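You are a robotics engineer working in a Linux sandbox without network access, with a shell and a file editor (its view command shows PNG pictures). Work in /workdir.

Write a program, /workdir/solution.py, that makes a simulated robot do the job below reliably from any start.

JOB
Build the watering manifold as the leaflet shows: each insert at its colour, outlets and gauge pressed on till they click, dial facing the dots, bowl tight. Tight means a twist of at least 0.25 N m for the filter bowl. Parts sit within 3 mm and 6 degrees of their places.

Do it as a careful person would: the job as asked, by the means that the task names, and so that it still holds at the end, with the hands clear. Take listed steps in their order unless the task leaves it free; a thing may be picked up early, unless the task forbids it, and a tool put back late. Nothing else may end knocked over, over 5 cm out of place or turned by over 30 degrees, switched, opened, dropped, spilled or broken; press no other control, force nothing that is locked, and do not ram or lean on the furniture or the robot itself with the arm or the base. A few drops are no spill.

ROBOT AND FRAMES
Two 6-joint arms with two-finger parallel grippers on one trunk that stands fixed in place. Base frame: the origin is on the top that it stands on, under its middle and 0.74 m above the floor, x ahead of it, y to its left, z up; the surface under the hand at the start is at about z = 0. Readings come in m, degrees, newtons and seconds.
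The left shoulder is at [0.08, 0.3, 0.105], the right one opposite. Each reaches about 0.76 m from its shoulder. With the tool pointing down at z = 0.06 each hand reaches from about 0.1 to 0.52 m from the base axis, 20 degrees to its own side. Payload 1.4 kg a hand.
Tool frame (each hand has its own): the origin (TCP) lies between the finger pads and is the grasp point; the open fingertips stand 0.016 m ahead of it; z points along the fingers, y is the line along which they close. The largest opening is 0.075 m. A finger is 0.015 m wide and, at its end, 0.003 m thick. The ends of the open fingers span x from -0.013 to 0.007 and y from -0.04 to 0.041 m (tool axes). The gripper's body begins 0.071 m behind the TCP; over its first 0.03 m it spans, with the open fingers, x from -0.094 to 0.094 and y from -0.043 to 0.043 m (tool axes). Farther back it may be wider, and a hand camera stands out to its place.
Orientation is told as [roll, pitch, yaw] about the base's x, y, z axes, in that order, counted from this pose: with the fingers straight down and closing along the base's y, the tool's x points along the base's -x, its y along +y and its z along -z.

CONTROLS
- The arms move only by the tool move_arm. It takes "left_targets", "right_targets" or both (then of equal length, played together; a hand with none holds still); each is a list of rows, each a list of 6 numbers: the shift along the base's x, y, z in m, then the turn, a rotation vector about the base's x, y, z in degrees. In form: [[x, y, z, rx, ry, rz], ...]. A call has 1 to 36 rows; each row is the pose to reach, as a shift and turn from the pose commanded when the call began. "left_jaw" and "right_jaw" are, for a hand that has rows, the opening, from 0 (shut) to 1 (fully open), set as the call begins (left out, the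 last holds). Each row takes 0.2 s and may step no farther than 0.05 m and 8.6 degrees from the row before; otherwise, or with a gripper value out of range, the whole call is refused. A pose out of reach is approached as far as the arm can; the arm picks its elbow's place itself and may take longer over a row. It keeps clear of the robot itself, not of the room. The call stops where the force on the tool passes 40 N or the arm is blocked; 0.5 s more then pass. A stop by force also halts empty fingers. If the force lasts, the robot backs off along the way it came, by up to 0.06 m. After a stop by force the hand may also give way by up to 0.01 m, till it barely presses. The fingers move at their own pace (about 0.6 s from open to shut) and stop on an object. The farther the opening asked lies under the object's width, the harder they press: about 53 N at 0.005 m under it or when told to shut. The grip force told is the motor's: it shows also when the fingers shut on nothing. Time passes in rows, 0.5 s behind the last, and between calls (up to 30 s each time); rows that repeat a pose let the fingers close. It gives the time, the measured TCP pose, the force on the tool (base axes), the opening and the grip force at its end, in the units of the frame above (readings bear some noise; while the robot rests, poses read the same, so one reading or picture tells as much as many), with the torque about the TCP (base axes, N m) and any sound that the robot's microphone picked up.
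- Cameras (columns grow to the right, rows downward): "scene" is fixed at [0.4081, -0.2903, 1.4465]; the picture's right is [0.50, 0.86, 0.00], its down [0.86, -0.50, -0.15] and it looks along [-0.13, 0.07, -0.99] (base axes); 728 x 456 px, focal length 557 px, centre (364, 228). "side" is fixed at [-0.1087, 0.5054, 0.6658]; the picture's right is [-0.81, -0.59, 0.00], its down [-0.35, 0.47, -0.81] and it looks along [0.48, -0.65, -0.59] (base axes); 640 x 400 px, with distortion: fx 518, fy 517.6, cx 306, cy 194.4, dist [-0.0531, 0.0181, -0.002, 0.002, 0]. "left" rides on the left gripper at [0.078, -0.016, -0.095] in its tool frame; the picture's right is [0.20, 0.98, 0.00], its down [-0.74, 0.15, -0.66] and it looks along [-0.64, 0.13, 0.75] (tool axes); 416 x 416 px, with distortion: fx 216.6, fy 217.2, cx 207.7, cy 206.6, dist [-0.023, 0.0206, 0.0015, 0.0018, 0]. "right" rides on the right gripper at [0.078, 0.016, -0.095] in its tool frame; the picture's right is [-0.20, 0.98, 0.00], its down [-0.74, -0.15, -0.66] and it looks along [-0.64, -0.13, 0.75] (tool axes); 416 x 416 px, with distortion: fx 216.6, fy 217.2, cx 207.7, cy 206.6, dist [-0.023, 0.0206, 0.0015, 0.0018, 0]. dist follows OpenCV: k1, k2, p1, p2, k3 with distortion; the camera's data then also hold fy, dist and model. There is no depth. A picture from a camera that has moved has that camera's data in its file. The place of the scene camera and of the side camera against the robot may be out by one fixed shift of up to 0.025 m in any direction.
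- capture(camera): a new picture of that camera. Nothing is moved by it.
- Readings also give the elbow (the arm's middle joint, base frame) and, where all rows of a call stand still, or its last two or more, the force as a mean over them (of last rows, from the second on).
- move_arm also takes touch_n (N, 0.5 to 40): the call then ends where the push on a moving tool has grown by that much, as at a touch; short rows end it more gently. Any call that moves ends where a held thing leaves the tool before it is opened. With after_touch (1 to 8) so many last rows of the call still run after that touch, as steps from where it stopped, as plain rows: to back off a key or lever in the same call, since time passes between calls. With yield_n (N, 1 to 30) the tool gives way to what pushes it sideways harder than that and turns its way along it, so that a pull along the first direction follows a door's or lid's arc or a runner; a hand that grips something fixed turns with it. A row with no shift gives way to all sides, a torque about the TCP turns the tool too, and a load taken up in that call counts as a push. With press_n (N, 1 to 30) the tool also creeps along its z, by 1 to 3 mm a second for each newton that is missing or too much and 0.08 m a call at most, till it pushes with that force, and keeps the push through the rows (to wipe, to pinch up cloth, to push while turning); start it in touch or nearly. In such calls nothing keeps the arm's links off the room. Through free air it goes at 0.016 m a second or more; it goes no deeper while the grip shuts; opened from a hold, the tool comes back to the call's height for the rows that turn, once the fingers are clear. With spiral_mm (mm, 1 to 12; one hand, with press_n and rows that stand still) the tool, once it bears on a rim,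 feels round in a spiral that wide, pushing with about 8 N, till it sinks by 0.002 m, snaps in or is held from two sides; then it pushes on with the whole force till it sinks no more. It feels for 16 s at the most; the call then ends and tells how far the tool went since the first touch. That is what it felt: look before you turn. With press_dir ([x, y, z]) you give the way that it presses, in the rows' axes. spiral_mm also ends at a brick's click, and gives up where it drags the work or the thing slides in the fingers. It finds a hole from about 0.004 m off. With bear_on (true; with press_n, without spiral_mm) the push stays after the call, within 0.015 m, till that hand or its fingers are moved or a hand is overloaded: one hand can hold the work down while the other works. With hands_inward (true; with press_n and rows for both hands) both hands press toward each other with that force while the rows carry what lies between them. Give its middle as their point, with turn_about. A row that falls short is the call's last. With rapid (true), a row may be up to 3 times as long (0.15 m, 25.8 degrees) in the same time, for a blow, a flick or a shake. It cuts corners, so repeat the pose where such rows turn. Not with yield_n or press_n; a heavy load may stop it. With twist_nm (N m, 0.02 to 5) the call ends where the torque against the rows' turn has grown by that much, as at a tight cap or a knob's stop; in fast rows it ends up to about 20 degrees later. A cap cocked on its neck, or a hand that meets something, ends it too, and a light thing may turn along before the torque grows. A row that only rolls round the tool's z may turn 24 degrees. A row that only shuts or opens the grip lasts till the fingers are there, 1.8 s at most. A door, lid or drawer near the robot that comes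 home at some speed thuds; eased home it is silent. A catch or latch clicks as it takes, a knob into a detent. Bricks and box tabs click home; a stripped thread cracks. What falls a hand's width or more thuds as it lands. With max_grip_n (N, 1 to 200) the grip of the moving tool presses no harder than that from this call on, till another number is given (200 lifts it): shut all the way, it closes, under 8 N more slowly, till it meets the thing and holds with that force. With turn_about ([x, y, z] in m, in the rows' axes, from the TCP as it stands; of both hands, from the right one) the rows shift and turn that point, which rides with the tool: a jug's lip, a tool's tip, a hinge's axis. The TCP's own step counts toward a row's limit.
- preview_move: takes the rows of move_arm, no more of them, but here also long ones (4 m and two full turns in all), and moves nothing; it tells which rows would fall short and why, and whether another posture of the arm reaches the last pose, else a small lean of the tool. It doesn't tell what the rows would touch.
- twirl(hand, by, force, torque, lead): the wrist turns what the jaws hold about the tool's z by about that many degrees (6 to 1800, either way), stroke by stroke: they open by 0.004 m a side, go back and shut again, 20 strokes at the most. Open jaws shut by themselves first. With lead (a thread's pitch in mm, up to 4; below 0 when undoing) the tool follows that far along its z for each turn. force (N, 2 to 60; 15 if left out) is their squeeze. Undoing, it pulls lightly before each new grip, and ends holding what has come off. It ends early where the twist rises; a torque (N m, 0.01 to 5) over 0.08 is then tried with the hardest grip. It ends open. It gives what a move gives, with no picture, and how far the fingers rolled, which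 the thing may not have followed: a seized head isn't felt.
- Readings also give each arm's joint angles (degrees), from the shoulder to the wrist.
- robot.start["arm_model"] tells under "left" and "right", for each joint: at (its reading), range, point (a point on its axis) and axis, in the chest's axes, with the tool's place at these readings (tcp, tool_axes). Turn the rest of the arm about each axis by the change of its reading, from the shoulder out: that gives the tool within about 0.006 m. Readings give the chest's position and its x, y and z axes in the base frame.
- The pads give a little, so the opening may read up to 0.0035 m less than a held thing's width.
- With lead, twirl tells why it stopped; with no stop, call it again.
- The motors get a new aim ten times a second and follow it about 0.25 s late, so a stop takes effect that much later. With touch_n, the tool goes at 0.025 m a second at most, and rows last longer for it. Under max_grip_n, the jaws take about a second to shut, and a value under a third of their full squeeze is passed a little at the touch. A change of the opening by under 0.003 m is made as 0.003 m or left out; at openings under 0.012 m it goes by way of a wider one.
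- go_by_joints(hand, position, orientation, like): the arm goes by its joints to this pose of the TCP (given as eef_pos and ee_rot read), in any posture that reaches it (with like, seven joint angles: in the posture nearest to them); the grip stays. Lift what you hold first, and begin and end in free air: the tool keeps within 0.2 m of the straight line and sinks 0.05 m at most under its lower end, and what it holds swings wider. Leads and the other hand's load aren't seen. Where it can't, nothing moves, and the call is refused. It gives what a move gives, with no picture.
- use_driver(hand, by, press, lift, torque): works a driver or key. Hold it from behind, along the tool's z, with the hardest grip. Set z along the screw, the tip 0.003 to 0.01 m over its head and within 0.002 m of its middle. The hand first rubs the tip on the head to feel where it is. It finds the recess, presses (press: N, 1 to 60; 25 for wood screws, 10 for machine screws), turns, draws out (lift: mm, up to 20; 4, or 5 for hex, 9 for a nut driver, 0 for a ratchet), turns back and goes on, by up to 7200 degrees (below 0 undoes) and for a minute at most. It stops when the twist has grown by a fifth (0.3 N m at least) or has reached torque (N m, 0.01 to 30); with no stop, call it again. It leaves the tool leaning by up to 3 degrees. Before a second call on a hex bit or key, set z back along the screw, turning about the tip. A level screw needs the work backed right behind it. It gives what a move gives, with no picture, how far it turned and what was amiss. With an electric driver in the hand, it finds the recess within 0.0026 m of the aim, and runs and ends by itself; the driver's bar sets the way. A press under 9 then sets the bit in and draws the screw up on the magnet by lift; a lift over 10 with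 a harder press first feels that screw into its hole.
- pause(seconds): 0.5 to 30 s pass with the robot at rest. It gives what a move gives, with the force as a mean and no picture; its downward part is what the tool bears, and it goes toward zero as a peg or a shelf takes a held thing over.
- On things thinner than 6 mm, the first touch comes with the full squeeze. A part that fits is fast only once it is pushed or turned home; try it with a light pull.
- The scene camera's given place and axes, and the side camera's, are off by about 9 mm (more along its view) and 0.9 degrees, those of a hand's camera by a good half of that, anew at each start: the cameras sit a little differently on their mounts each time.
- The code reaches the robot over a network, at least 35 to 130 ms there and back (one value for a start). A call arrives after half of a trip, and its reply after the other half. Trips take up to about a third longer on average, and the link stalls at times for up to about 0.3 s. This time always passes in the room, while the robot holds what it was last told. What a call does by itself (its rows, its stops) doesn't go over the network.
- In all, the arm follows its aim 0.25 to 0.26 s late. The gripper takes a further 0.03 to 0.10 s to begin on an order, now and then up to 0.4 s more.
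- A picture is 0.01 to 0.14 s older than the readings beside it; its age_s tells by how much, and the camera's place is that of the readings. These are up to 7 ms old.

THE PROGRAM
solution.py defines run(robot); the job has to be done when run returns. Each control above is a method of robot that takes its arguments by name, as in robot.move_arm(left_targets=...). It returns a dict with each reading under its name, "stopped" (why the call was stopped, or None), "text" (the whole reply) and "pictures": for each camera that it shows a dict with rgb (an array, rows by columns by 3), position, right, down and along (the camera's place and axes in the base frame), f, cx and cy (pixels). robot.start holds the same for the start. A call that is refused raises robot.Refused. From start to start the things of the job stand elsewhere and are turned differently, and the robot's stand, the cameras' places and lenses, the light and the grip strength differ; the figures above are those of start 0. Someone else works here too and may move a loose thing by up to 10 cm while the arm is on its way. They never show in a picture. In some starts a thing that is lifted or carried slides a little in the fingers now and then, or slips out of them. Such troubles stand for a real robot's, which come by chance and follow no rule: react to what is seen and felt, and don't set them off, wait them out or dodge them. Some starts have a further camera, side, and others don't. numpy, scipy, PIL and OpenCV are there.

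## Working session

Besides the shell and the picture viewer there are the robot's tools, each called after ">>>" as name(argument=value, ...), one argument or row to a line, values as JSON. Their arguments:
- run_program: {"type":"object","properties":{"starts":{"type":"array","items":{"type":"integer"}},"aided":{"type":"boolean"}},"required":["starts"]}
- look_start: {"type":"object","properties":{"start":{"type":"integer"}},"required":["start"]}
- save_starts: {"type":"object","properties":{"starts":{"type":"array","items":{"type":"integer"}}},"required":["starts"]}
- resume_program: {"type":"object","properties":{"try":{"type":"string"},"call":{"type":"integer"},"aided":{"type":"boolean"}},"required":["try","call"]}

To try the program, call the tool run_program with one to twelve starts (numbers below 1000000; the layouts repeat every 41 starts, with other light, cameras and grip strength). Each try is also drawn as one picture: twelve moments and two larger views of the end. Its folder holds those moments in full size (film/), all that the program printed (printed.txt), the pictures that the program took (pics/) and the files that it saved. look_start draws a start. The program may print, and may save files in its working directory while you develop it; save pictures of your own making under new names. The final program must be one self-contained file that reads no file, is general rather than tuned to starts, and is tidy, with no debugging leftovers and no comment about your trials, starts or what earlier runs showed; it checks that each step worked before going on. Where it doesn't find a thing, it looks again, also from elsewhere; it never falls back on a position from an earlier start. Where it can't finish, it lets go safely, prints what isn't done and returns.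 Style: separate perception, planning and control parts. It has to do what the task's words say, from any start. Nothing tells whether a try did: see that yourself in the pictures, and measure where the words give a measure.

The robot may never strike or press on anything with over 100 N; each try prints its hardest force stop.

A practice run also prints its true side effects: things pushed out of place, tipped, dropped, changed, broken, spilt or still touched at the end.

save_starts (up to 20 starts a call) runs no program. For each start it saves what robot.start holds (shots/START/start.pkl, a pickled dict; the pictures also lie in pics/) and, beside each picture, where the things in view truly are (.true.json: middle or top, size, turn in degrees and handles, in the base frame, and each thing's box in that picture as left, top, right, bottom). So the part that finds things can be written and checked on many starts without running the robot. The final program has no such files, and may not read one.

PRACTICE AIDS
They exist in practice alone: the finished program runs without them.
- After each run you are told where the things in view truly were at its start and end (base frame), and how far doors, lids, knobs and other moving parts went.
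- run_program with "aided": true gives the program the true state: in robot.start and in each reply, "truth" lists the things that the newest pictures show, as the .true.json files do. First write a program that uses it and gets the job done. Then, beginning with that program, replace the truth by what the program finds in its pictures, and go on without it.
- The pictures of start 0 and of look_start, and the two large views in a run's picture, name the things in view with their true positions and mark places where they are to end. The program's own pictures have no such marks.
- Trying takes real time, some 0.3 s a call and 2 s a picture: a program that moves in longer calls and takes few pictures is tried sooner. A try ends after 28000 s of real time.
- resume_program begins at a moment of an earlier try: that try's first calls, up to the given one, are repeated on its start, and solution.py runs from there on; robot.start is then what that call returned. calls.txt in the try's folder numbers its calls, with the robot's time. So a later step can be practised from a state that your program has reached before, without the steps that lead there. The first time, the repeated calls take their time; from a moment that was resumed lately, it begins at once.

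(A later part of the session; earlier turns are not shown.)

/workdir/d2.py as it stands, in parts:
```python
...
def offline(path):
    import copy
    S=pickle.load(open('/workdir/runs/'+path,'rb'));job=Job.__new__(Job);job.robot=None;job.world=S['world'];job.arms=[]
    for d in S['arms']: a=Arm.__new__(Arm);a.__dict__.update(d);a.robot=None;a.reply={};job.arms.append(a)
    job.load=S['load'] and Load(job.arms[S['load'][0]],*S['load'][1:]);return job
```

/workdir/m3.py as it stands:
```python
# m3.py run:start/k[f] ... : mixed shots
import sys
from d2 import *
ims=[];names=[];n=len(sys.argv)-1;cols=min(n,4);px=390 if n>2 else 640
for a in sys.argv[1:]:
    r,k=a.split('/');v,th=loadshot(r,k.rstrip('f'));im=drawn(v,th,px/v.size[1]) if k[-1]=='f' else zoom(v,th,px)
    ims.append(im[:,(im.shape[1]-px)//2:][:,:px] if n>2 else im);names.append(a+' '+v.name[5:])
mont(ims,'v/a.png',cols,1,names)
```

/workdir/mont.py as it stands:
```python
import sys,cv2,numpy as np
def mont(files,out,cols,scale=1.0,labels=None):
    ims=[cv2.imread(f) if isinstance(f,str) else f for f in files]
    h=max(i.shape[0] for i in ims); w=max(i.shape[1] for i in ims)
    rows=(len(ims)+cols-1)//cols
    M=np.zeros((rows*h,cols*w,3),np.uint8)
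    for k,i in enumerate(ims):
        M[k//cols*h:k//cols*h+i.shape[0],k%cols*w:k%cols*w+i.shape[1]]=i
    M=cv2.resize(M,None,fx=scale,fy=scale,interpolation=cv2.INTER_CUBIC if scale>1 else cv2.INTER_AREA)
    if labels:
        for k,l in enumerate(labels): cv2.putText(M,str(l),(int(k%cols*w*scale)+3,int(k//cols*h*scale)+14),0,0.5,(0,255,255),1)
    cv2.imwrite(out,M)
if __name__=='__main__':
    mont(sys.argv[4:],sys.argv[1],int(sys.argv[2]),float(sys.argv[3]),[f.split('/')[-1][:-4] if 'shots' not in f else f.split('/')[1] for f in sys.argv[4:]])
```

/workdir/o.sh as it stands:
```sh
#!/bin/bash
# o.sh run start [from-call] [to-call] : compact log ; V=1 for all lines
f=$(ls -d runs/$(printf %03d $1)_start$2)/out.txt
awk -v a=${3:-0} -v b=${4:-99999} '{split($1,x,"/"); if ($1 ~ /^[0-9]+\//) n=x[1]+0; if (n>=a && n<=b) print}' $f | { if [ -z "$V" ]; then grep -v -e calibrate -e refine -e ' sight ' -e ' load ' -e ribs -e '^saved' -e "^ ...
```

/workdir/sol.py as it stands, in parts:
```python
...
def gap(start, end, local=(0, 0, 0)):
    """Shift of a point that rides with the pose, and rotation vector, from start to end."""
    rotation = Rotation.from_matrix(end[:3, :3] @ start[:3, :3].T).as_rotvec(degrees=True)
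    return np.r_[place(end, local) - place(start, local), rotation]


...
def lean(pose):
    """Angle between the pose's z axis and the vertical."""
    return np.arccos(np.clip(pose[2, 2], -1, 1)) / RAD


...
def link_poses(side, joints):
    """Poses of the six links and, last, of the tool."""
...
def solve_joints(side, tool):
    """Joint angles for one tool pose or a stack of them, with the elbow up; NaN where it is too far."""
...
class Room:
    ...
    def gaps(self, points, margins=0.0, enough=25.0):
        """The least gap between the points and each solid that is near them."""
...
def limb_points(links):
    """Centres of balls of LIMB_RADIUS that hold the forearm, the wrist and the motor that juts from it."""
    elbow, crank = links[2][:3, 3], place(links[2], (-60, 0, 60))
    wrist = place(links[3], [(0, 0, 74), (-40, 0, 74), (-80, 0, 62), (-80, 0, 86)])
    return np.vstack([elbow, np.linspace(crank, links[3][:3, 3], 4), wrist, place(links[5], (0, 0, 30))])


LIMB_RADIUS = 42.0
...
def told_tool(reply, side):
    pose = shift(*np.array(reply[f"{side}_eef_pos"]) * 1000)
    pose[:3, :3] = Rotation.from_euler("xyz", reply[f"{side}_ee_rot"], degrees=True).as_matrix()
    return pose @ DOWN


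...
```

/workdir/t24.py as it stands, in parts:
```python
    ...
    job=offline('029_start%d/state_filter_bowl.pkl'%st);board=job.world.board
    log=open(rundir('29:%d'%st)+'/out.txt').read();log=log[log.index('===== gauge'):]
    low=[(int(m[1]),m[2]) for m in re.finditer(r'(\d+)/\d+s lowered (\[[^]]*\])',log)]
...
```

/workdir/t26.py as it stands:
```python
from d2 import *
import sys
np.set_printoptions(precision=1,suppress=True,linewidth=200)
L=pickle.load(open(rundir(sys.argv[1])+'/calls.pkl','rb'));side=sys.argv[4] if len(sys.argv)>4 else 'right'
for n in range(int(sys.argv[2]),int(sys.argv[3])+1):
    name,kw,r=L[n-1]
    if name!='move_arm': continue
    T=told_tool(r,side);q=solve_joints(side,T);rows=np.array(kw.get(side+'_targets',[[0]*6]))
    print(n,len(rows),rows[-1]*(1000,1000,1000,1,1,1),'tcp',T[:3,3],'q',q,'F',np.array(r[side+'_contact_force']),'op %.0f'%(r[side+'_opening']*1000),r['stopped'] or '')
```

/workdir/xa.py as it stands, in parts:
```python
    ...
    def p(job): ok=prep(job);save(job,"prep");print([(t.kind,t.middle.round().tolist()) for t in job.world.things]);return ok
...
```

```bash
cd /workdir; cat src/a_geometry.py | sed -n 60,168p; grep -n "leant" -r runs/03*/out.txt -a | cut -c1-200 | head -20
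```

```text
def nudged(pose, step, about=None):
    """The pose after a shift and a rotation vector in world axes, turning about a point."""
    about = pose[:3, 3] if about is None else about
    rotation = cv2.Rodrigues(np.asarray(step[3:], float) * RAD)[0]
    out = np.eye(4)
    out[:3, :3] = rotation @ pose[:3, :3]
    out[:3, 3] = rotation @ (pose[:3, 3] - about) + about + step[:3]
    return out


def gap(start, end, local=(0, 0, 0)):
    """Shift of a point that rides with the pose, and rotation vector, from start to end."""
    rotation = Rotation.from_matrix(end[:3, :3] @ start[:3, :3].T).as_rotvec(degrees=True)
    return np.r_[place(end, local) - place(start, local), rotation]


def length(vector):
    return np.linalg.norm(vector, axis=-1)


def unit(vector):
    return vector / (length(vector)[..., None] + 1e-12)


def heading(vector):
    return np.arctan2(vector[1], vector[0]) / RAD


def lean(pose):
    """Angle between the pose's z axis and the vertical."""
    return np.arccos(np.clip(pose[2, 2], -1, 1)) / RAD


def wrap(angle):
    return (angle + 180) % 360 - 180


def circle(radius, z=0.0, count=32, x=0.0, y=0.0):
    angles = (np.arange(count) + 0.5) * 2 * np.pi / count
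    return np.c_[x + radius * np.cos(angles), y + radius * np.sin(angles), np.full(count, float(z))]


def corners(low, high):
    return np.array(list(itertools.product(*zip(low, high))), float)


def along(points, spacing):
    """Points spread evenly along a polyline, and the line's direction at each."""
    points = np.asarray(points, float)
    spots, directions = [], []
        count = max(1, round(length(b - a) / spacing))
        spots.append(a + np.outer((np.arange(count) + 0.5) / count, b - a))
        directions.append(np.tile(unit(b - a), (count, 1)))
    return np.vstack(spots), np.vstack(directions)


# ----- The arm. Joints: swing, three pitches, side bend, roll about the tool's z. -----

DOWN = np.diag([-1.0, 1.0, -1.0, 1.0])
ARM_BASE = {"left": np.array([60.0, 300.0, 105.0]), "right": np.array([60.0, -300.0, 105.0])}
JOINT_AXIS = (2, 1, 1, 1, 0, 2)
JOINT_AT = ((0, 0, 0), (20, 0, 0), (0, 0, 264), (-60, 0, 245), (0, 0, 74), (0, 0, 0))
TCP_AT = np.array([44.0, 0.0, 166.3])
JOINT_LOW = np.array([-148.0, -88, 2, -88, -88, -118])
JOINT_HIGH = np.array([148.0, 118, 149, 88, 88, 118])      # a tighter elbow brings the hand too near the shoulder


def hand_pose(point, yaw, pitch=0.0):
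    """Fingers down, turned by yaw; a positive pitch raises the hand's camera."""
    return flat(point[0], point[1], yaw, point[2]) @ DOWN @ turn(1, pitch)


def link_poses(side, joints):
    """Poses of the six links and, last, of the tool."""
    pose, poses = shift(*ARM_BASE[side]), []
    for axis, at, angle in zip(JOINT_AXIS, JOINT_AT, joints):
        step = turn(axis, angle)
        step[:3, 3] = at
        pose = pose @ step
        poses.append(pose)
    return poses + [pose @ shift(*TCP_AT)]


def forward(side, joints):
    return link_poses(side, joints)[-1]


def solve_joints(side, tool):
    """Joint angles for one tool pose or a stack of them, with the elbow up; NaN where it is too far."""
    wrist = tool[..., :3, 3] - tool[..., :3, :3] @ TCP_AT - ARM_BASE[side]
    swing = np.arctan2(wrist[..., 1], wrist[..., 0])
    across = np.cos(swing)[..., None] * tool[..., 1, :3] - np.sin(swing)[..., None] * tool[..., 0, :3]
    outward = np.cos(swing) * tool[..., 0, 2] + np.sin(swing) * tool[..., 1, 2]
    pitch = np.arctan2(outward, tool[..., 2, 2]) % (2 * np.pi)
    bend, roll = -np.arcsin(np.clip(across[..., 2], -1, 1)), np.arctan2(across[..., 0], across[..., 1])
    upper, fore, hand = JOINT_AT[2][2], length(JOINT_AT[3]), JOINT_AT[4][2]
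    out = length(wrist[..., :2]) - JOINT_AT[1][0] - hand * np.sin(pitch)
    high = wrist[..., 2] - hand * np.cos(pitch)
    cosine = (out ** 2 + high ** 2 - upper ** 2 - fore ** 2) / (2 * upper * fore)
    fold = np.arccos(np.where(np.abs(cosine) <= 1, cosine, np.nan))
    shoulder = np.arctan2(out, high) - np.arctan2(fore * np.sin(fold), upper + fore * cosine)
    elbow = fold + np.arctan2(-JOINT_AT[3][0], JOINT_AT[3][2])
    return np.stack([swing, shoulder, elbow, pitch - shoulder - elbow, bend, roll], -1) / RAD


def joint_margin(joints):
    """Degrees left to the nearest joint's end; negative where there is no such posture."""
    return np.nan_to_num(np.minimum(joints - JOINT_LOW, JOINT_HIGH - joints).min(-1), nan=-90)
runs/032_start29/out.txt:606:    # 719 move_arm {'the left forearm leant on something, up to 4 N': ''}
runs/035_start317/out.txt:567:    # 734 move_arm {'the right upper arm leant on something, up to 5 N': ''}
runs/035_start317/out.txt:569:    # 741 move_arm {'the right upper arm leant on something, up to 9 N': ''}
runs/035_start317/out.txt:570:    # 742 move_arm {'the right upper arm leant on something, up to 8 N': ''}
```

```bash
cd /workdir; ls runs/035_start317/*.jpg | tail -22 | head -9; ls runs/035_start317/ | grep -v "^p[0-9]" | head -30; cat t30.py; cat d2.py | sed -n 1,200p
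```

```text
runs/035_start317/p102_inspect_screen.jpg
runs/035_start317/p103_pregrasp.jpg
runs/035_start317/p104_load.jpg
runs/035_start317/p105_load.jpg
runs/035_start317/p106_load.jpg
runs/035_start317/p107_load.jpg
runs/035_start317/p108_load.jpg
runs/035_start317/p109_verify.jpg
runs/035_start317/p110_verify.jpg
calls.pkl
calls.txt
film
film.png
out.txt
pics
printed.txt
solution.py
state_blue_insert.pkl
state_filter_screen.pkl
state_green_insert.pkl
state_outlet_blue_dot.pkl
state_outlet_green_dot.pkl
state_outlet_red_dot.pkl
state_outlet_white_dot.pkl
state_outlet_yellow_dot.pkl
state_prep.pkl
state_red_insert.pkl
state_seal_ring.pkl
state_white_insert.pkl
state_yellow_insert.pkl
from d2 import *
import sol
sol.trace=lambda*a:None
job=offline('034_start265/state_seal_ring.pkl');w=job.world;seat=leaflet_steps()[3][0]
p=w.loose('screen')[0];print(p.middle,[ (a.side,a.waiting,a.joints) for a in job.arms])
t0=time.time();tr=plan_part(p,seat,job.arms,w);print(tr and (tr.arm.side,tr.cost,tr.chain),time.time()-t0)
for arm in job.arms:
    room=room_for(arm,job.arms,w,p);gs=grasps_for('screen');st=Station(spins('screen',p.pose))
    tools,joints,cost=posture_costs(arm,st,gs);res=[]
    for g in range(len(gs)):
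        for k in np.flatnonzero(np.isfinite(cost[g])):
            h,gaps=clearances(arm,room,joints[g,k],hand_points(arm.side,gs[g].width,gs[g].opening));res.append((gaps.min(),h,gs[g].tilt,cost[g,k],*joints[g,k]))
    res.sort(reverse=True);print(arm.side,len(res))
    for r in res[:6]:print(np.array(r))
    print('views',len(list(itertools.islice(viewpoints(arm,room_for(arm,job.arms,w),p.middle,job.hand(arm),slant=15),3))))
job=offline('034_start260/state_filter_bowl.pkl');v,th=loadshot('34:260',167);w=job.world;w.things=th;seat=leaflet_steps()[5][0]
p=w.loose('gauge')[0];print(p.middle,[ (a.side,a.waiting,a.joints,a.reluctance) for a in job.arms])
tr=plan_part(p,seat,job.arms,w);print(tr and (tr.arm.side,tr.cost,tr.chain))
arm=tr.arm;goal=arm.joints_for(backed(tr.pick,25));print(goal,arm.joints_for(tr.pick));room=job.room(arm);hand=hand_points(arm.side,75,75)
h,g=clearances(arm,room,goal,hand);print(h,np.sort(g)[:4])
for H in(60,95,130,165,215):
    q=raised(arm,goal,hand,H);h,g=clearances(arm,room,q,hand);print(H,q,h,np.sort(g)[:4])
import pickle,json,time,cv2,numpy as np
from sol import *
from mont import mont
np.set_printoptions(precision=2,suppress=True,linewidth=170)
def gam(im,g=.7): return (255*(np.clip(im,0,255)/255.)**g).astype(np.uint8)
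def start(k): return pickle.load(open(f'shots/{k}/start.pkl','rb'))
def truth(k): return json.load(open(f'shots/{k}/pics/000_scene.true.json'))['things']
KIND={'barbed outlet':'outlet','filter screen':'screen','seal ring':'ring','filter bowl':'bowl','pressure gauge':'gauge','insert strip':'strip','tool case':'case','ring rest':'rest','coiled garden hose':'hose',**{c+' flow insert':c for c in COLOURS}}
def overlay(view,items,sc=2,box=None,col=(255,0,255)):
    x0,y0,x1,y1=box or (0,0,*view.size)
    src=gam(view.rgb[...,::-1]*(.75+.25*view.open[...,None]))
    im=cv2.warpAffine(src,np.array([[sc,0,-x0*sc+(sc-1)/2],[0,sc,-y0*sc+(sc-1)/2]],float),(int((x1-x0)*sc),int((y1-y0)*sc)),flags=cv2.INTER_CUBIC)
    for shape,pose in items:
        for p in visible_pieces(shape,pose,view.eye):
            u=(view.project(place(pose,p.points))-[x0,y0]+.5)*sc-.5
            h=cv2.convexHull(np.clip(u,-3000,3000).astype(np.float32))[:,0];h=np.vstack([h,h[:1]])
            run=np.r_[0,np.cumsum(length(np.diff(h,axis=0)))];s=np.arange(0,min(run[-1],8000),5)
            for a,b in zip(np.interp(s,run,h[:,0]),np.interp(s,run,h[:,1])):
                if 0<=a<im.shape[1]-1 and 0<=b<im.shape[0]-1: im[int(round(b)),int(round(a))]=col
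    return im
def crop(view,shape,pose,px=240,items=(),minr=14):
    u=view.project(place(pose,shape.points));c=(u.min(0)+u.max(0))/2;r=max((u.max(0)-u.min(0)).max()*.75,minr)
    im=overlay(view,[(shape,pose),*items],px/(2*r),(c[0]-r,c[1]-r,c[0]+r,c[1]+r));return cv2.resize(im,(px,px))
def caps(run,cam=None):
    L=pickle.load(open(f'runs/{run}/log.pkl','rb'))
    return [(t[2],r['pictures'][t[1]]) for t,r in L if t[0]=='cap' and cam in(None,t[1])]
def told(r,side):
    P=shift(*np.array(r[side+'_eef_pos'])*1000);P[:3,:3]=Rotation.from_euler('xyz',r[side+'_ee_rot'],degrees=True).as_matrix();return P@DOWN
def resting(kind,x,y,yaw,how,z=0):
    S=SHAPES[kind]
    if how=='up': return flat(x,y,yaw,z)
    r=np.abs(S.points[:,1]).max()
    return flat(x,y,yaw,r)@turn(1,90)@turn(2,how if not isinstance(how,str) else 0)@shift(z=-S.middle[2])
def plot(x,y,t,sc=60,w=300,h=200,line=False,c=None):
    im=np.full((h,w,3),255,np.uint8);x0,x1=np.min(x),np.max(x)+1e-9
    for k in(-1,0,1):cv2.line(im,(0,int(h/2-k*sc)),(w,int(h/2-k*sc)),(180,180,180))
    for yy,col in zip(np.atleast_2d(y),[(200,0,0),(0,0,220),(0,150,0)]):
        P=np.c_[10+(w-20)*(np.array(x)-x0)/(x1-x0),h/2-sc*np.array(yy)].astype(np.int32)
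        for p in P: cv2.circle(im,tuple(map(int,p)),2,col,-1)
        if line: cv2.polylines(im,[P],False,col)
    cv2.putText(im,t+' %.1f..%.1f'%(x0,x1),(3,12),0,.4,(0,0,0));cv2.rectangle(im,(0,0),(w-1,h-1),(0,0,0));return im
def robot_hide(v,S,margin=5):
    for side in('left','right'):
        q=solve_joints(side,told_tool(S,side));hide_arm(v,side,q,margin)
import glob
def rundir(r): return glob.glob('/workdir/runs/%03d_start%s'%(int(str(r).split(':')[0]),(str(r).split(':')+['*'])[1]))[0]
def loadshot(r,k):
    f=glob.glob(rundir(r)+'/p%03d_*.pkl'%int(k))[0];p,pose,things,tr,n=pickle.load(open(f,'rb'));v=View(p,pose);v.name=f.split('/')[-1][:-4];v.n=n;v.truth=tr;return v,things
def drawn(v,things,sc,box=None):
    im=overlay(v,[],sc,box);x0,y0=box[:2] if box else(0,0);o=im.copy()
    for t in things:
        if not v.in_front(t.points).all(): continue
        for p in visible_pieces(t.shape,t.pose,v.eye):
            u=(v.project(place(t.pose,p.points))-[x0,y0]+.5)*sc-.5
            cv2.polylines(o,[(cv2.convexHull(np.clip(u,-3000,3000).astype(np.float32))*16).astype(np.int32)],True,(255,0,255),1,cv2.LINE_AA,4)
    return cv2.addWeighted(im,.5,o,.5,0)
def zoom(v,things,px=380,kind=None):
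    t=things[0] if len(things)==1 else min([t for t in things if t.kind in PARTS and v.in_front(t.middle)[0]],key=lambda t:length(v.project(t.middle)-v.centre+(0,70))+1000*(t.kind not in v.name))
    u=v.project(t.points);c=(u.min(0)+u.max(0))/2;r=max((u.max(0)-u.min(0)).max()*.85,30)
    return cv2.resize(drawn(v,things,px/(2*r),(c[0]-r,c[1]-r,c[0]+r,c[1]+r)),(px,px))
def offline(path):
    import copy
    S=pickle.load(open('/workdir/runs/'+path,'rb'));job=Job.__new__(Job);job.robot=None;job.world=S['world'];job.arms=[]
    for d in S['arms']: a=Arm.__new__(Arm);a.__dict__.update(d);a.robot=None;a.reply={};job.arms.append(a)
    job.load=S['load'] and Load(job.arms[S['load'][0]],*S['load'][1:]);return job
```

```bash
cd /workdir; ls runs/035_start317/*.jpg | sed -n 110,124p; cat x0.py | head -90; cat xr.py
```

```text
runs/035_start317/p110_verify.jpg
runs/035_start317/p111_inspect_bowl.jpg
runs/035_start317/p112_pregrasp.jpg
runs/035_start317/p113_inspect_bowl.jpg
runs/035_start317/p114_pregrasp.jpg
runs/035_start317/p115_inspect_bowl.jpg
runs/035_start317/p116_inspect_bowl.jpg
runs/035_start317/p117_inspect_bowl.jpg
runs/035_start317/p118_inspect_bowl.jpg
runs/035_start317/p119_inspect_bowl.jpg
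runs/035_start317/p120_inspect_bowl.jpg
runs/035_start317/p121_inspect_bowl.jpg
runs/035_start317/p122_inspect_bowl.jpg
runs/035_start317/p123_inspect_bowl.jpg
import sys,pickle,os,time,sol,copy
np.set_printoptions(precision=1,suppress=True,linewidth=190)
class Spy:
    def __init__(s,r): s.r=r;s.start=r.start;s.Refused=r.Refused;s.log=[];s.n=0;s.t=0;s.truth=r.start.get('truth')
    def __getattr__(s,name):
        f=getattr(s.r,name)
        def g(**kw):
            out=f(**kw);s.n+=1;s.t=out.get('t',s.t)
            s.log.append((name,kw,{k:v for k,v in out.items() if k not in('pictures',)}))
            if out.get('truth'): s.truth=out['truth']
            ex={k:v for k,v in out.items() if not k.startswith(('stopped in','left_','right_','chest','right joints','left joints')) and k not in('text','truth','pictures','t','taken','stops so far') and v is not None}
            if ex: print('    #',s.n,name,ex)
            return out
        return g
PIC=[0];SPY=[None]
def tidy(a):
    if isinstance(a,(tuple,list)): return '('+' '.join(map(tidy,a))+')'
    return '%.3g'%a if isinstance(a,float) else str(a)
def trace(*a): print('%d/%.0fs'%(SPY[0].n,SPY[0].t),*map(tidy,a))
def shot(v,things,tag):
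    PIC[0]+=1;name='p%03d_%s'%(PIC[0],tag)
    cv2.imwrite(name+'.jpg',overlay(v,[(t.shape,t.pose) for t in things if v.in_front(t.points).all()],1.5 if v.size[0]<500 else 1.3))
    pickle.dump((v.picture,v.pose,things,SPY[0].truth,SPY[0].n),open(name+'.pkl','wb'))
def truth_near(pose):
    return [(t['name'].split()[-1],np.array(t['centre'])*1000,t['tilt'],t['yaw']) for t in SPY[0].truth or [] if length(np.array(t['centre'][:2])*1000-pose[:2,3]-(12,-1))<30]
sol.truth_near=truth_near;sol.trace=trace;sol.shot=shot
def save(job,tag):
    state=dict(world=copy.copy(job.world),arms=[{k:v for k,v in a.__dict__.items() if k not in('robot','reply')} for a in job.arms],n=SPY[0].n,load=job.load and (job.arms.index(job.load.arm),job.load.kind,job.load.grasp,job.load.anchor))
    pickle.dump(state,open('state_%s.pkl'%tag,'wb'));print('saved',tag,SPY[0].n)
sol.checkpoint=lambda job,seat:save(job,seat.name.replace(' at the','').replace(' ','_'))
def restore(robot,path):
    S=pickle.load(open('/workdir/runs/'+path,'rb'));job=Job.__new__(Job);job.begun=job.astray=job.misled=job.missed=None;job.robot=robot;job.world=S['world'];job.arms=[]
    for d in S['arms']: a=Arm.__new__(Arm);a.clicks=0;a.trim=np.zeros(6);a.adrift=False;a.__dict__.update(d);a.robot=robot;a.reply={};job.arms.append(a)
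    job.load=S['load'] and Load(job.arms[S['load'][0]],*S['load'][1:]);SPY[0].n=S['n'];return job
def run(robot):
    sys.stdout=open('out.txt','w',1);robot=SPY[0]=Spy(robot)
    try: main(robot)
    except Exception:
        import traceback;print(traceback.format_exc())
    print('END',robot.n,robot.t,time.process_time());pickle.dump(robot.log,open('calls.pkl','wb'))
def main(robot):
    job=restore(robot,'029_start14/state_filter_bowl.pkl')
    steps=leaflet_steps()[-1:]
    job.build(steps);job.withdraw();print('left',steps)
```

```bash
cd /workdir; ./py m3.py 35:317/111f 35:317/112f 35:317/113f 35:317/114f 35:317/115f
```

```text
(no output)
```

View /workdir/v/a.png

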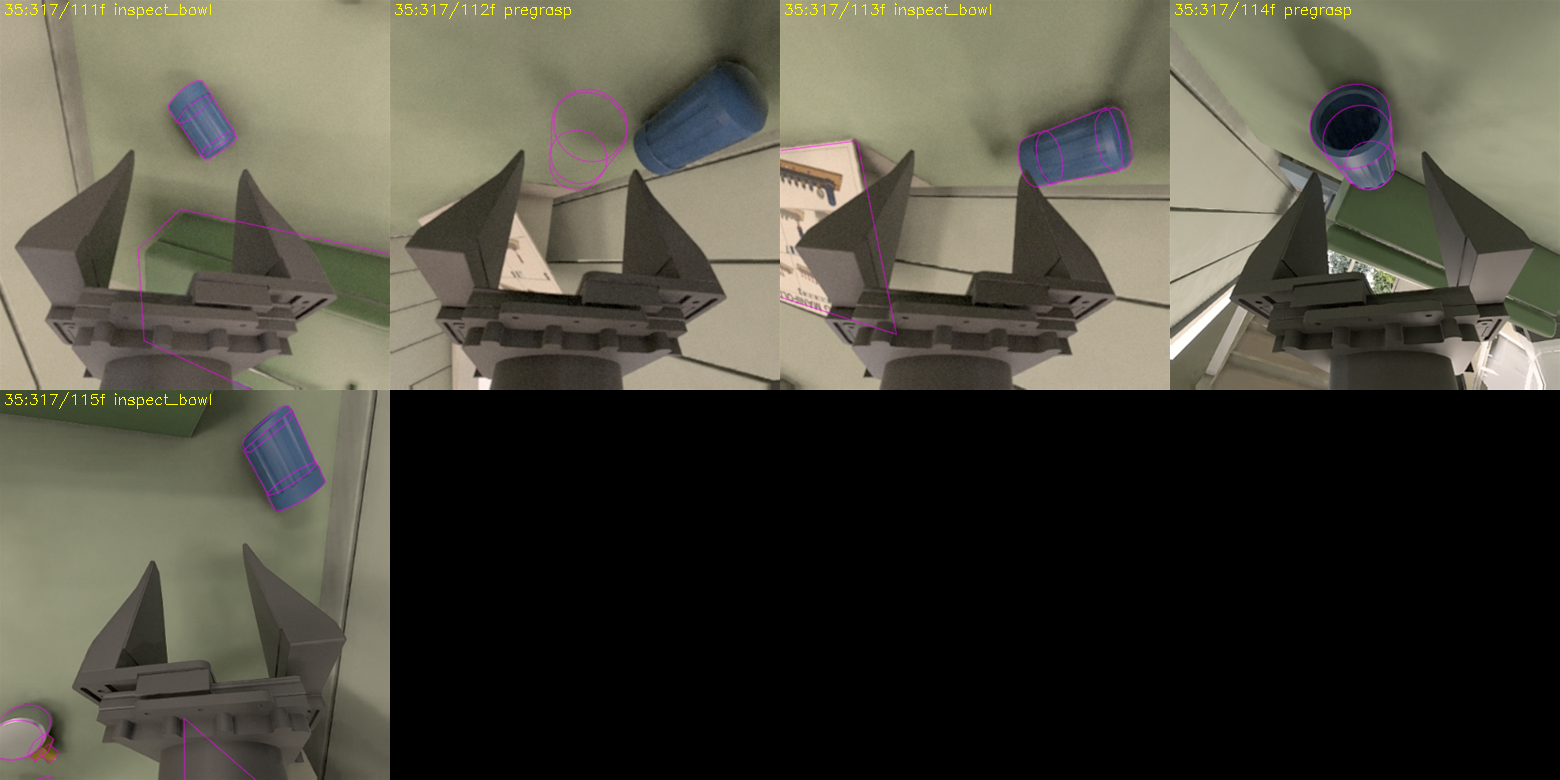

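View /workdir/runs/035_start317/film.png

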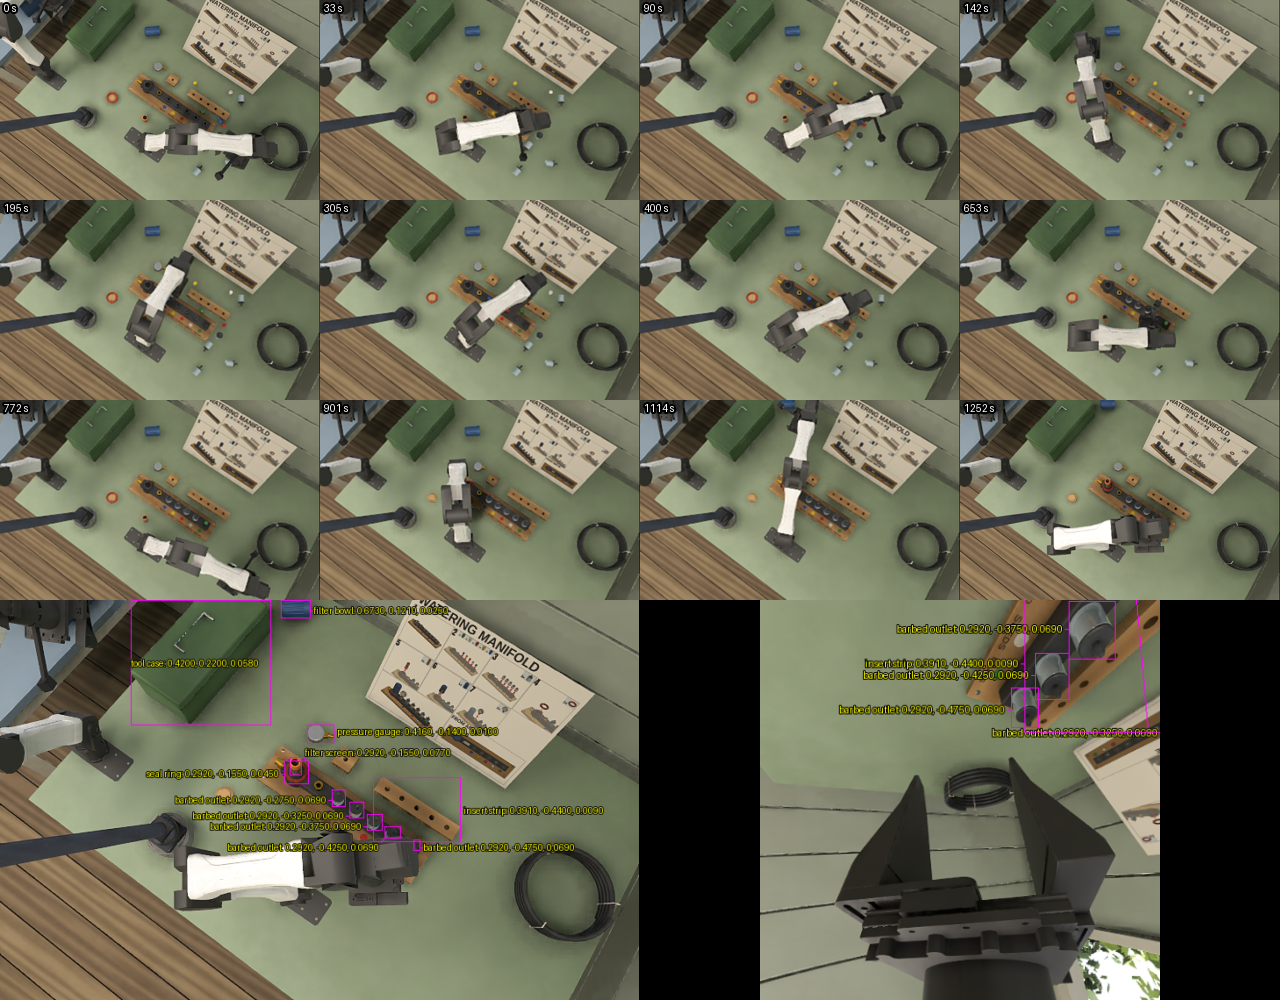

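```bash
cd /workdir; cat > /tmp/a.py <<'E'
from d2 import *
for f in sorted(glob.glob('runs/03[1-5]_*/calls.pkl')):
    L=pickle.load(open(f,'rb'));best={}
    for n,(name,kw,r) in enumerate(L,1):
        for side in('left','right'):
            if side+'_eef_pos' in r:
                q=solve_joints(side,told_tool(r,side))
                if np.isfinite(q).all() and q[1]>best.get(side,(0,[0,60]))[1][1]: best[side]=(n,q,r[side+'_elbow'])
        if any('leant' in k for k in r):
            side='left' if 'left_targets' in kw else 'right'
            print('   LEANT',f,n,solve_joints(side,told_tool(r,side)),r[side+'_elbow'],[k for k in r if 'leant' in k])
    if best: print(f[5:18],best)
E
./py /tmp/a.py | cut -c1-260
```

```text
031_start21/c {'right': (511, array([-30.89,  60.49,  37.02,  62.56, -16.15,  98.49]), [0.2741, -0.4279, 0.235])}
   LEANT runs/032_start29/calls.pkl 719 [-83.88  20.42  65.42  80.02 -34.83  73.29] [0.0722, 0.189, 0.3531] ['the left forearm leant on something, up to 4 N']
033_start180/ {'left': (718, array([-32.32,  60.88,  38.6 ,  46.1 ,  44.59,  69.43]), [0.2719, 0.1661, 0.234])}
034_start246/ {'left': (929, array([-39.7 ,  75.78,  35.67,   3.01,   3.77, -87.41]), [0.272, 0.1241, 0.17])}
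034_start260/ {'right': (658, array([18.74, 79.32, 33.98, -2.66, -8.54, 92.67]), [0.325, -0.2101, 0.154])}
034_start265/ {'right': (329, array([-19.89,  60.2 ,  50.86,  20.6 ,   3.4 ,   5.06]), [0.2939, -0.385, 0.2361])}
034_start272/ {'right': (663, array([ 33.9 ,  62.59,  34.66,  60.55, -46.21, -62.77]), [0.2709, -0.158, 0.227])}
035_start301/ {'right': (709, array([18.57, 79.92, 32.31, -1.19, -8.2 , 92.32]), [0.325, -0.211, 0.1511])}
035_start303/ {'left': (697, array([-32.32,  60.73,  44.95,  39.57,  44.64,  69.43]), [0.2711, 0.166, 0.2342])}
035_start306/ {'right': (445, array([-19.82,  60.23,  47.59,  24.03,   3.38,   4.98]), [0.294, -0.384, 0.2361])}
   LEANT runs/035_start317/calls.pkl 734 [ 29.36  68.66  25.75  50.43 -32.33 -88.16] [0.292, -0.1701, 0.201] ['the right upper arm leant on something, up to 5 N']
   LEANT runs/035_start317/calls.pkl 741 [ 29.16  67.58  26.23  50.64 -32.44 -88.56] [0.2909, -0.171, 0.205] ['the right upper arm leant on something, up to 9 N']
   LEANT runs/035_start317/calls.pkl 742 [ 29.22  68.13  27.97  50.52 -32.33 -88.41] [0.292, -0.171, 0.203] ['the right upper arm leant on something, up to 8 N']
035_start317/ {'right': (734, array([ 29.36,  68.66,  25.75,  50.43, -32.33, -88.16]), [0.292, -0.1701, 0.201])}
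035_start319/ {'right': (656, array([46.46, 61.41, 29.83, 71.96, 37.24, 84.44]), [0.2331, -0.1178, 0.232])}
```

```bash
cd /workdir; cat > /tmp/a.py <<'E'
from d2 import *
L=pickle.load(open('runs/035_start317/calls.pkl','rb'))
print(L[733][2]['text'][:1500])
for t in L[729][2].get('truth',[]): print(t['name'],t['centre'],t.get('size'))
L=pickle.load(open('runs/035_start301/calls.pkl','rb'))
print(L[287][2]['text'][:1200])
E
./py /tmp/a.py | cut -c1-260; V=1 ./o.sh 32 29 712 725 | cut -c1-200
```

```text
t: 1083.6
left_eef_pos: [0.2116, 0.356, 0.2334]
left_ee_rot: [0.0, -30.2, 20.3]
left_contact_force: [0.4, -0.3, 1.1]
left_ft_torque: [0.08, -0.03, 0.06]
left_opening: 0.075
left_grasp_force: 0.1
left_joint angles: [-20.4, -34.7, 0.0, 104.5, 80.0, 89.9, -0.1]
left_elbow: [-0.062, 0.2549, 0.322]
right_eef_pos: [0.6017, 0.0642, 0.0466]
right_ee_rot: [-39.1, -27.1, 137.8]
right_contact_force: [3.9, 2.3, 3.6]
right_ft_torque: [-0.1, 0.16, -0.02]
right_opening: 0.0616
right_grasp_force: 0.1
right_joint angles: [29.4, 68.6, 0.0, 25.8, 50.4, 57.7, -88.2]
right_elbow: [0.292, -0.1701, 0.201]
right joints allow a turn about the tool's z of: [0.0, -30.0]
the right upper arm leant on something, up to 5 N
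chest position: [-0.0, -0.0, 0.1051]
chest axes: [[1.0, 0.0, 0.0001], [0.0, 1.0, 0.0], [-0.0001, 0.0, 1.0]]
blue flow insert [0.292, -0.275, 0.058] [0.017, 0.017, 0.028]
yellow flow insert [0.292, -0.325, 0.058] [0.017, 0.017, 0.028]
red flow insert [0.292, -0.375, 0.058] [0.017, 0.017, 0.028]
white flow insert [0.292, -0.425, 0.058] [0.017, 0.017, 0.028]
green flow insert [0.292, -0.475, 0.058] [0.017, 0.017, 0.028]
filter screen [0.292, -0.155, 0.077] [0.024, 0.024, 0.07]
seal ring [0.292, -0.155, 0.045] [0.056, 0.056, 0.006]
barbed outlet [0.292, -0.375, 0.069] [0.03, 0.03, 0.053]
barbed outlet [0.292, -0.425, 0.069] [0.03, 0.03, 0.053]
barbed outlet [0.292, -0.275, 0.069] [0.03, 0.03, 0.053]
barbed outlet [0.292, -0.475, 0.069] [0.03, 0.03, 0.053]
barbed outlet [0.292, -0.325, 0.069] [0.03, 0.03, 0.053]
filter bowl [0.598, 0.074, 0.025] [0.051, 0.051, 0.077]
pressure gauge [0.416, -0.14, 0.01] [0.044, 0.02, 0.067]
tool case [0.42, 0.22, 0.058] [0.344, 0.154, 0.115]
leaflet [0.662, -0.386, 0.133] [0.42, 0.193, 0.265]
t: 412.4
left_eef_pos: [0.2093, 0.3559, 0.2299]
left_ee_rot: [0.2, -29.9, 20.2]
left_contact_force: [0.7, 0.0, 0.2]
left_ft_torque: [0.03, 0.01, 0.0]
left_opening: 0.0302
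left_grasp_force: 0.0
left_joint angles: [-20.3, -35.2, 0.0, 105.4, 79.9, 90.2, -0.1]
left_elbow: [-0.064, 0.2541, 0.3211]
right_eef_pos: [0.4211, 0.0339, 0.0766]
right_ee_rot: [3.6, -22.7, 43.1]
right_contact_force: [0.1, -0.3, 2.9]
right_ft_torque: [-0.08, 0.08, 0.02]
right_opening: 0.0155
right_grasp_force: 55.0
right_joint angles: [41.5, 39.5, 0.0, 62.8, 55.1, 85.7, -1.6]
right_elbow: [0.201, -0.175, 0.309]
right joints allow a turn about the tool's z of: [120.0, -120.0]
chest position: [0.0001, -0.0, 0.105]
chest axes: [[1.0, 0.0, 0.0001], [0.0, 1.0, 0.0], [-0.0001, 0.0, 1.0]]
stops so far: 3
stopped in row 1 (right hand): the arm was blocked; the commanded pose is now the measured one
712/979s calibrate [-58 13 88 53 1 81.] (184 0.754 [-1.5 -1.6 0.2 0.1 -2.4 0.2])
715/984s calibrate [-35 20 61 79 28 106.] (123 0.745 [-2.1 -4.3 -4.9 0.9 1.4 -0.4])
718/988s calibrate [-64 34 42 76 -1 96.] (228 0.894 [2.2 3.1 0.8 -0.2 0 0.2])
 # 719 move_arm {'the left forearm leant on something, up to 4 N': ''}
721/992s calibrate [-84 20 66 81 -35 73.] (190 0.927 [-1.2 -1.6 -3.4 -0.5 0.1 -0.2])
725/1003s ribs 0.006858273 0.047989585
725/1003s refine bowl [456.6 -36.6 25.4] lean 90 90 False 128 0.762
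725/1003s ribs 0.04766709 0.0064268005
725/1003s refine bowl [455.9 -32.5 25.4] lean 90 90 False 129 0.754
725/1003s refine rest [410.5 73.3 5.5] lean 0 0 False 86 0.827
725/1003s fetch [456.6 -36.8 24.9] 89.8 6.52 ((r 54 0) (r -12 0)) [-43.1 0 40.6] 62
```

```bash
cd /workdir; grep -n "MAST" src/*.py | head; sed -n '/^MAST/,+3p' src/*.py; ./py t26.py 32:29 716 722 | cut -c1-200; cat > /tmp/a.py <<'E'
from d2 import *
job=offline('032_start29/state_filter_bowl.pkl');w=job.world;arm=job.arms[1]
room=job.room(arm)
for q in([-64,34,42,76,-1,96],[-74,27,54,78,-18,85],[-84,20,66,81,-35,73],[-87,20,66,81,-35,73]):
    q=np.array(q,float);links=link_poses('left',q);l=limb_points(links)
    print(q,[ (np.round(p).tolist(),round(room.gaps(p[None],LIMB_RADIUS).min())) for p in l])
print([(t.kind,t.middle) for t in w.things if t.kind in('case','leaflet','hose','board')],[(a.side,a.waiting) for a in job.arms])
E
./py /tmp/a.py
```

```text
src/b_models.py:157:MAST = np.linspace((0, 0, 0), (-125, 0, 640), 9)
src/c_perception.py:593:    hide_grey(view, [np.vstack([low + ring, high + ring]) for low, high in zip(MAST, MAST[1:])])
src/d_planning.py:50:              for point, radius in zip(MAST, (55, 40, 40, 40, 40, 40, 40, 90, 90))]
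MAST = np.linspace((0, 0, 0), (-125, 0, 640), 9)
WORK_AREA = np.array([(-620.0, -600), (520, 440)])      # in the board's frame; walls may stand past its high ends
BENCH_EDGE = -40.0                                      # x behind the robot's feet
LARGE = ("leaflet", "case", "hose")
716 1 [0 0 0 0 0 0] tcp [ 150.9 -433.9  230.2] q [-56.2 -35.  105.4  79.4  -0.5  -0.8] F [0.  0.4 1.3] op 37 
719 1 [0 0 0 0 0 0] tcp [ 151.  -433.9  230.2] q [-56.2 -35.  105.4  79.4  -0.6  -0.8] F [ 0.   0.2 -0.2] op 37 
722 1 [0 0 0 0 0 0] tcp [ 150.9 -433.8  230.2] q [-56.2 -35.1 105.4  79.5  -0.6  -0.9] F [ 0.7 -0.4  0. ] op 37 
[-64.  34.  42.  76.  -1.  96.] [([133.0, 149.0, 324.0], 25), ([153.0, 110.0, 397.0], 25), ([179.0, 56.0, 412.0], 25), ([205.0, 2.0, 426.0], 25), ([231.0, -51.0, 441.0], 25), ([247.0, -83.0, 376.0], 25), ([262.0, -114.0, 395.0], 25), ([275.0, -141.0, 424.0], 25), ([280.0, -151.0, 403.0], 25), ([253.0, -95.0, 350.0], 25)]
[-74.  27.  54.  78. -18.  85.] [([99.0, 166.0, 340.0], 25), ([112.0, 118.0, 409.0], 25), ([129.0, 59.0, 419.0], 25), ([146.0, 1.0, 428.0], 25), ([163.0, -58.0, 438.0], 25), ([170.0, -84.0, 369.0], 25), ([180.0, -119.0, 383.0], 25), ([189.0, -151.0, 409.0], 25), ([192.0, -159.0, 386.0], 25), ([182.0, -91.0, 342.0], 25)]
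[-84.  20.  66.  81. -35.  73.] [([72.0, 190.0, 353.0], 25), ([77.0, 135.0, 417.0], 25), ([84.0, 74.0, 421.0], 25), ([90.0, 13.0, 426.0], 25), ([97.0, -49.0, 430.0], 25), ([98.0, -65.0, 358.0], 25), ([102.0, -104.0, 367.0], 25), ([106.0, -140.0, 388.0], 25), ([107.0, -145.0, 364.0], 25), ([116.0, -69.0, 334.0], 25)]
[-87.  20.  66.  81. -35.  73.] [([66.0, 190.0, 353.0], 25), ([69.0, 134.0, 417.0], 25), ([72.0, 73.0, 421.0], 25), ([75.0, 11.0, 426.0], 25), ([78.0, -50.0, 430.0], 25), ([79.0, -67.0, 358.0], 25), ([81.0, -106.0, 367.0], 25), ([83.0, -142.0, 388.0], 14), ([83.0, -147.0, 364.0], 11), ([97.0, -71.0, 334.0], 25)]
[('board', array([ 343.19, -253.54,   29.75])), ('leaflet', array([ 682.73, -292.55,  129.91])), ('case', array([483.1 , 263.58,  57.49])), ('hose', array([ 467.28, -779.24,   31.5 ]))] [('right', array([-55.92, -34.98, 105.38,  79.41,  -0.54,  -0.76])), ('left', array([ 19.26, -34.65, 104.6 ,  79.45,  -0.1 ,  -0.67]))]
```

```bash
cd /workdir; cat > t32.py <<'E'
# gauge yaw table: t32.py GLOB
from d2 import *
import re,sys
for d in sorted(glob.glob('runs/'+sys.argv[1])):
    try: L=pickle.load(open(d+'/calls.pkl','rb'))
    except Exception: continue
    txt=open(d+'/out.txt',errors='ignore').read()
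    if '===== gauge' not in txt: continue
    txt=txt[txt.index('===== gauge'):]
    ver=re.findall(r'(\d+)/\d+s verify gauge \[(.*?)\] (\S+) (\S+)',txt);pushes=[int(n) for n in re.findall(r'(\d+)/\d+s push',txt)]
    if not ver or not pushes: continue
    tr={}
    yaws=[(n,[t for t in r['truth'] if 'gauge' in t['name']]) for n,(a,k,r) in enumerate(L,1) if r.get('truth')]
    yaws=[(n,t[0]['yaw'],t[0]['tilt']) for n,t in yaws if t]
    b=pushes[-1]
    while b-1 in pushes:b-=1
    side='left' if 'left_targets' in L[b-1][1] else 'right'
    T0=told_tool(L[b-2][2],side);T1=told_tool(L[pushes[-1]-1][2],side);T2=told_tool(L[pushes[-1]][2],side)
    pre=[y for y in yaws if y[0]<b][-1];e=lambda y:(y+45)%90-45
    print(d[5:],'end %.0f'%e(yaws[-1][1]),'pre',pre[0]-b,'%.0f'%e(pre[1]),'push rot',gap(T0,T1)[3:].round(1),'after',gap(T0,T2)[5].round(1),'n',pushes[-1]-b+1,'J',solve_joints(side,T0)[3:].round(),'pitch',lean(T0).round(),'turnin' if 'turn in' in txt else '','ver',[(np.array(v[1].split(),float)[5],v[3]) for v in ver])
E
./py t32.py '03[1-5]_*' | sed 's/np.float64//g' | cut -c1-220
```

```text
031_start11 end 0 pre -1 0 push rot [-1.   0.8  0.5] after 0.6 n 4 J [ 68. -24. -77.] pitch 156.0  ver [((0.3), '0.674')]Traceback (most recent call last):
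  File "/workdir/t32.py", line 18, in <module>
    T0=told_tool(L[b-2][2],side);T1=told_tool(L[pushes[-1]-1][2],side);T2=told_tool(L[pushes[-1]][2],side)
  File "/workdir/sol.py", line 2097, in told_tool
    pose = shift(*np.array(reply[f"{side}_eef_pos"]) * 1000)
                           ~~~~~^^^^^^^^^^^^^^^^^^^
KeyError: 'right_eef_pos'
```

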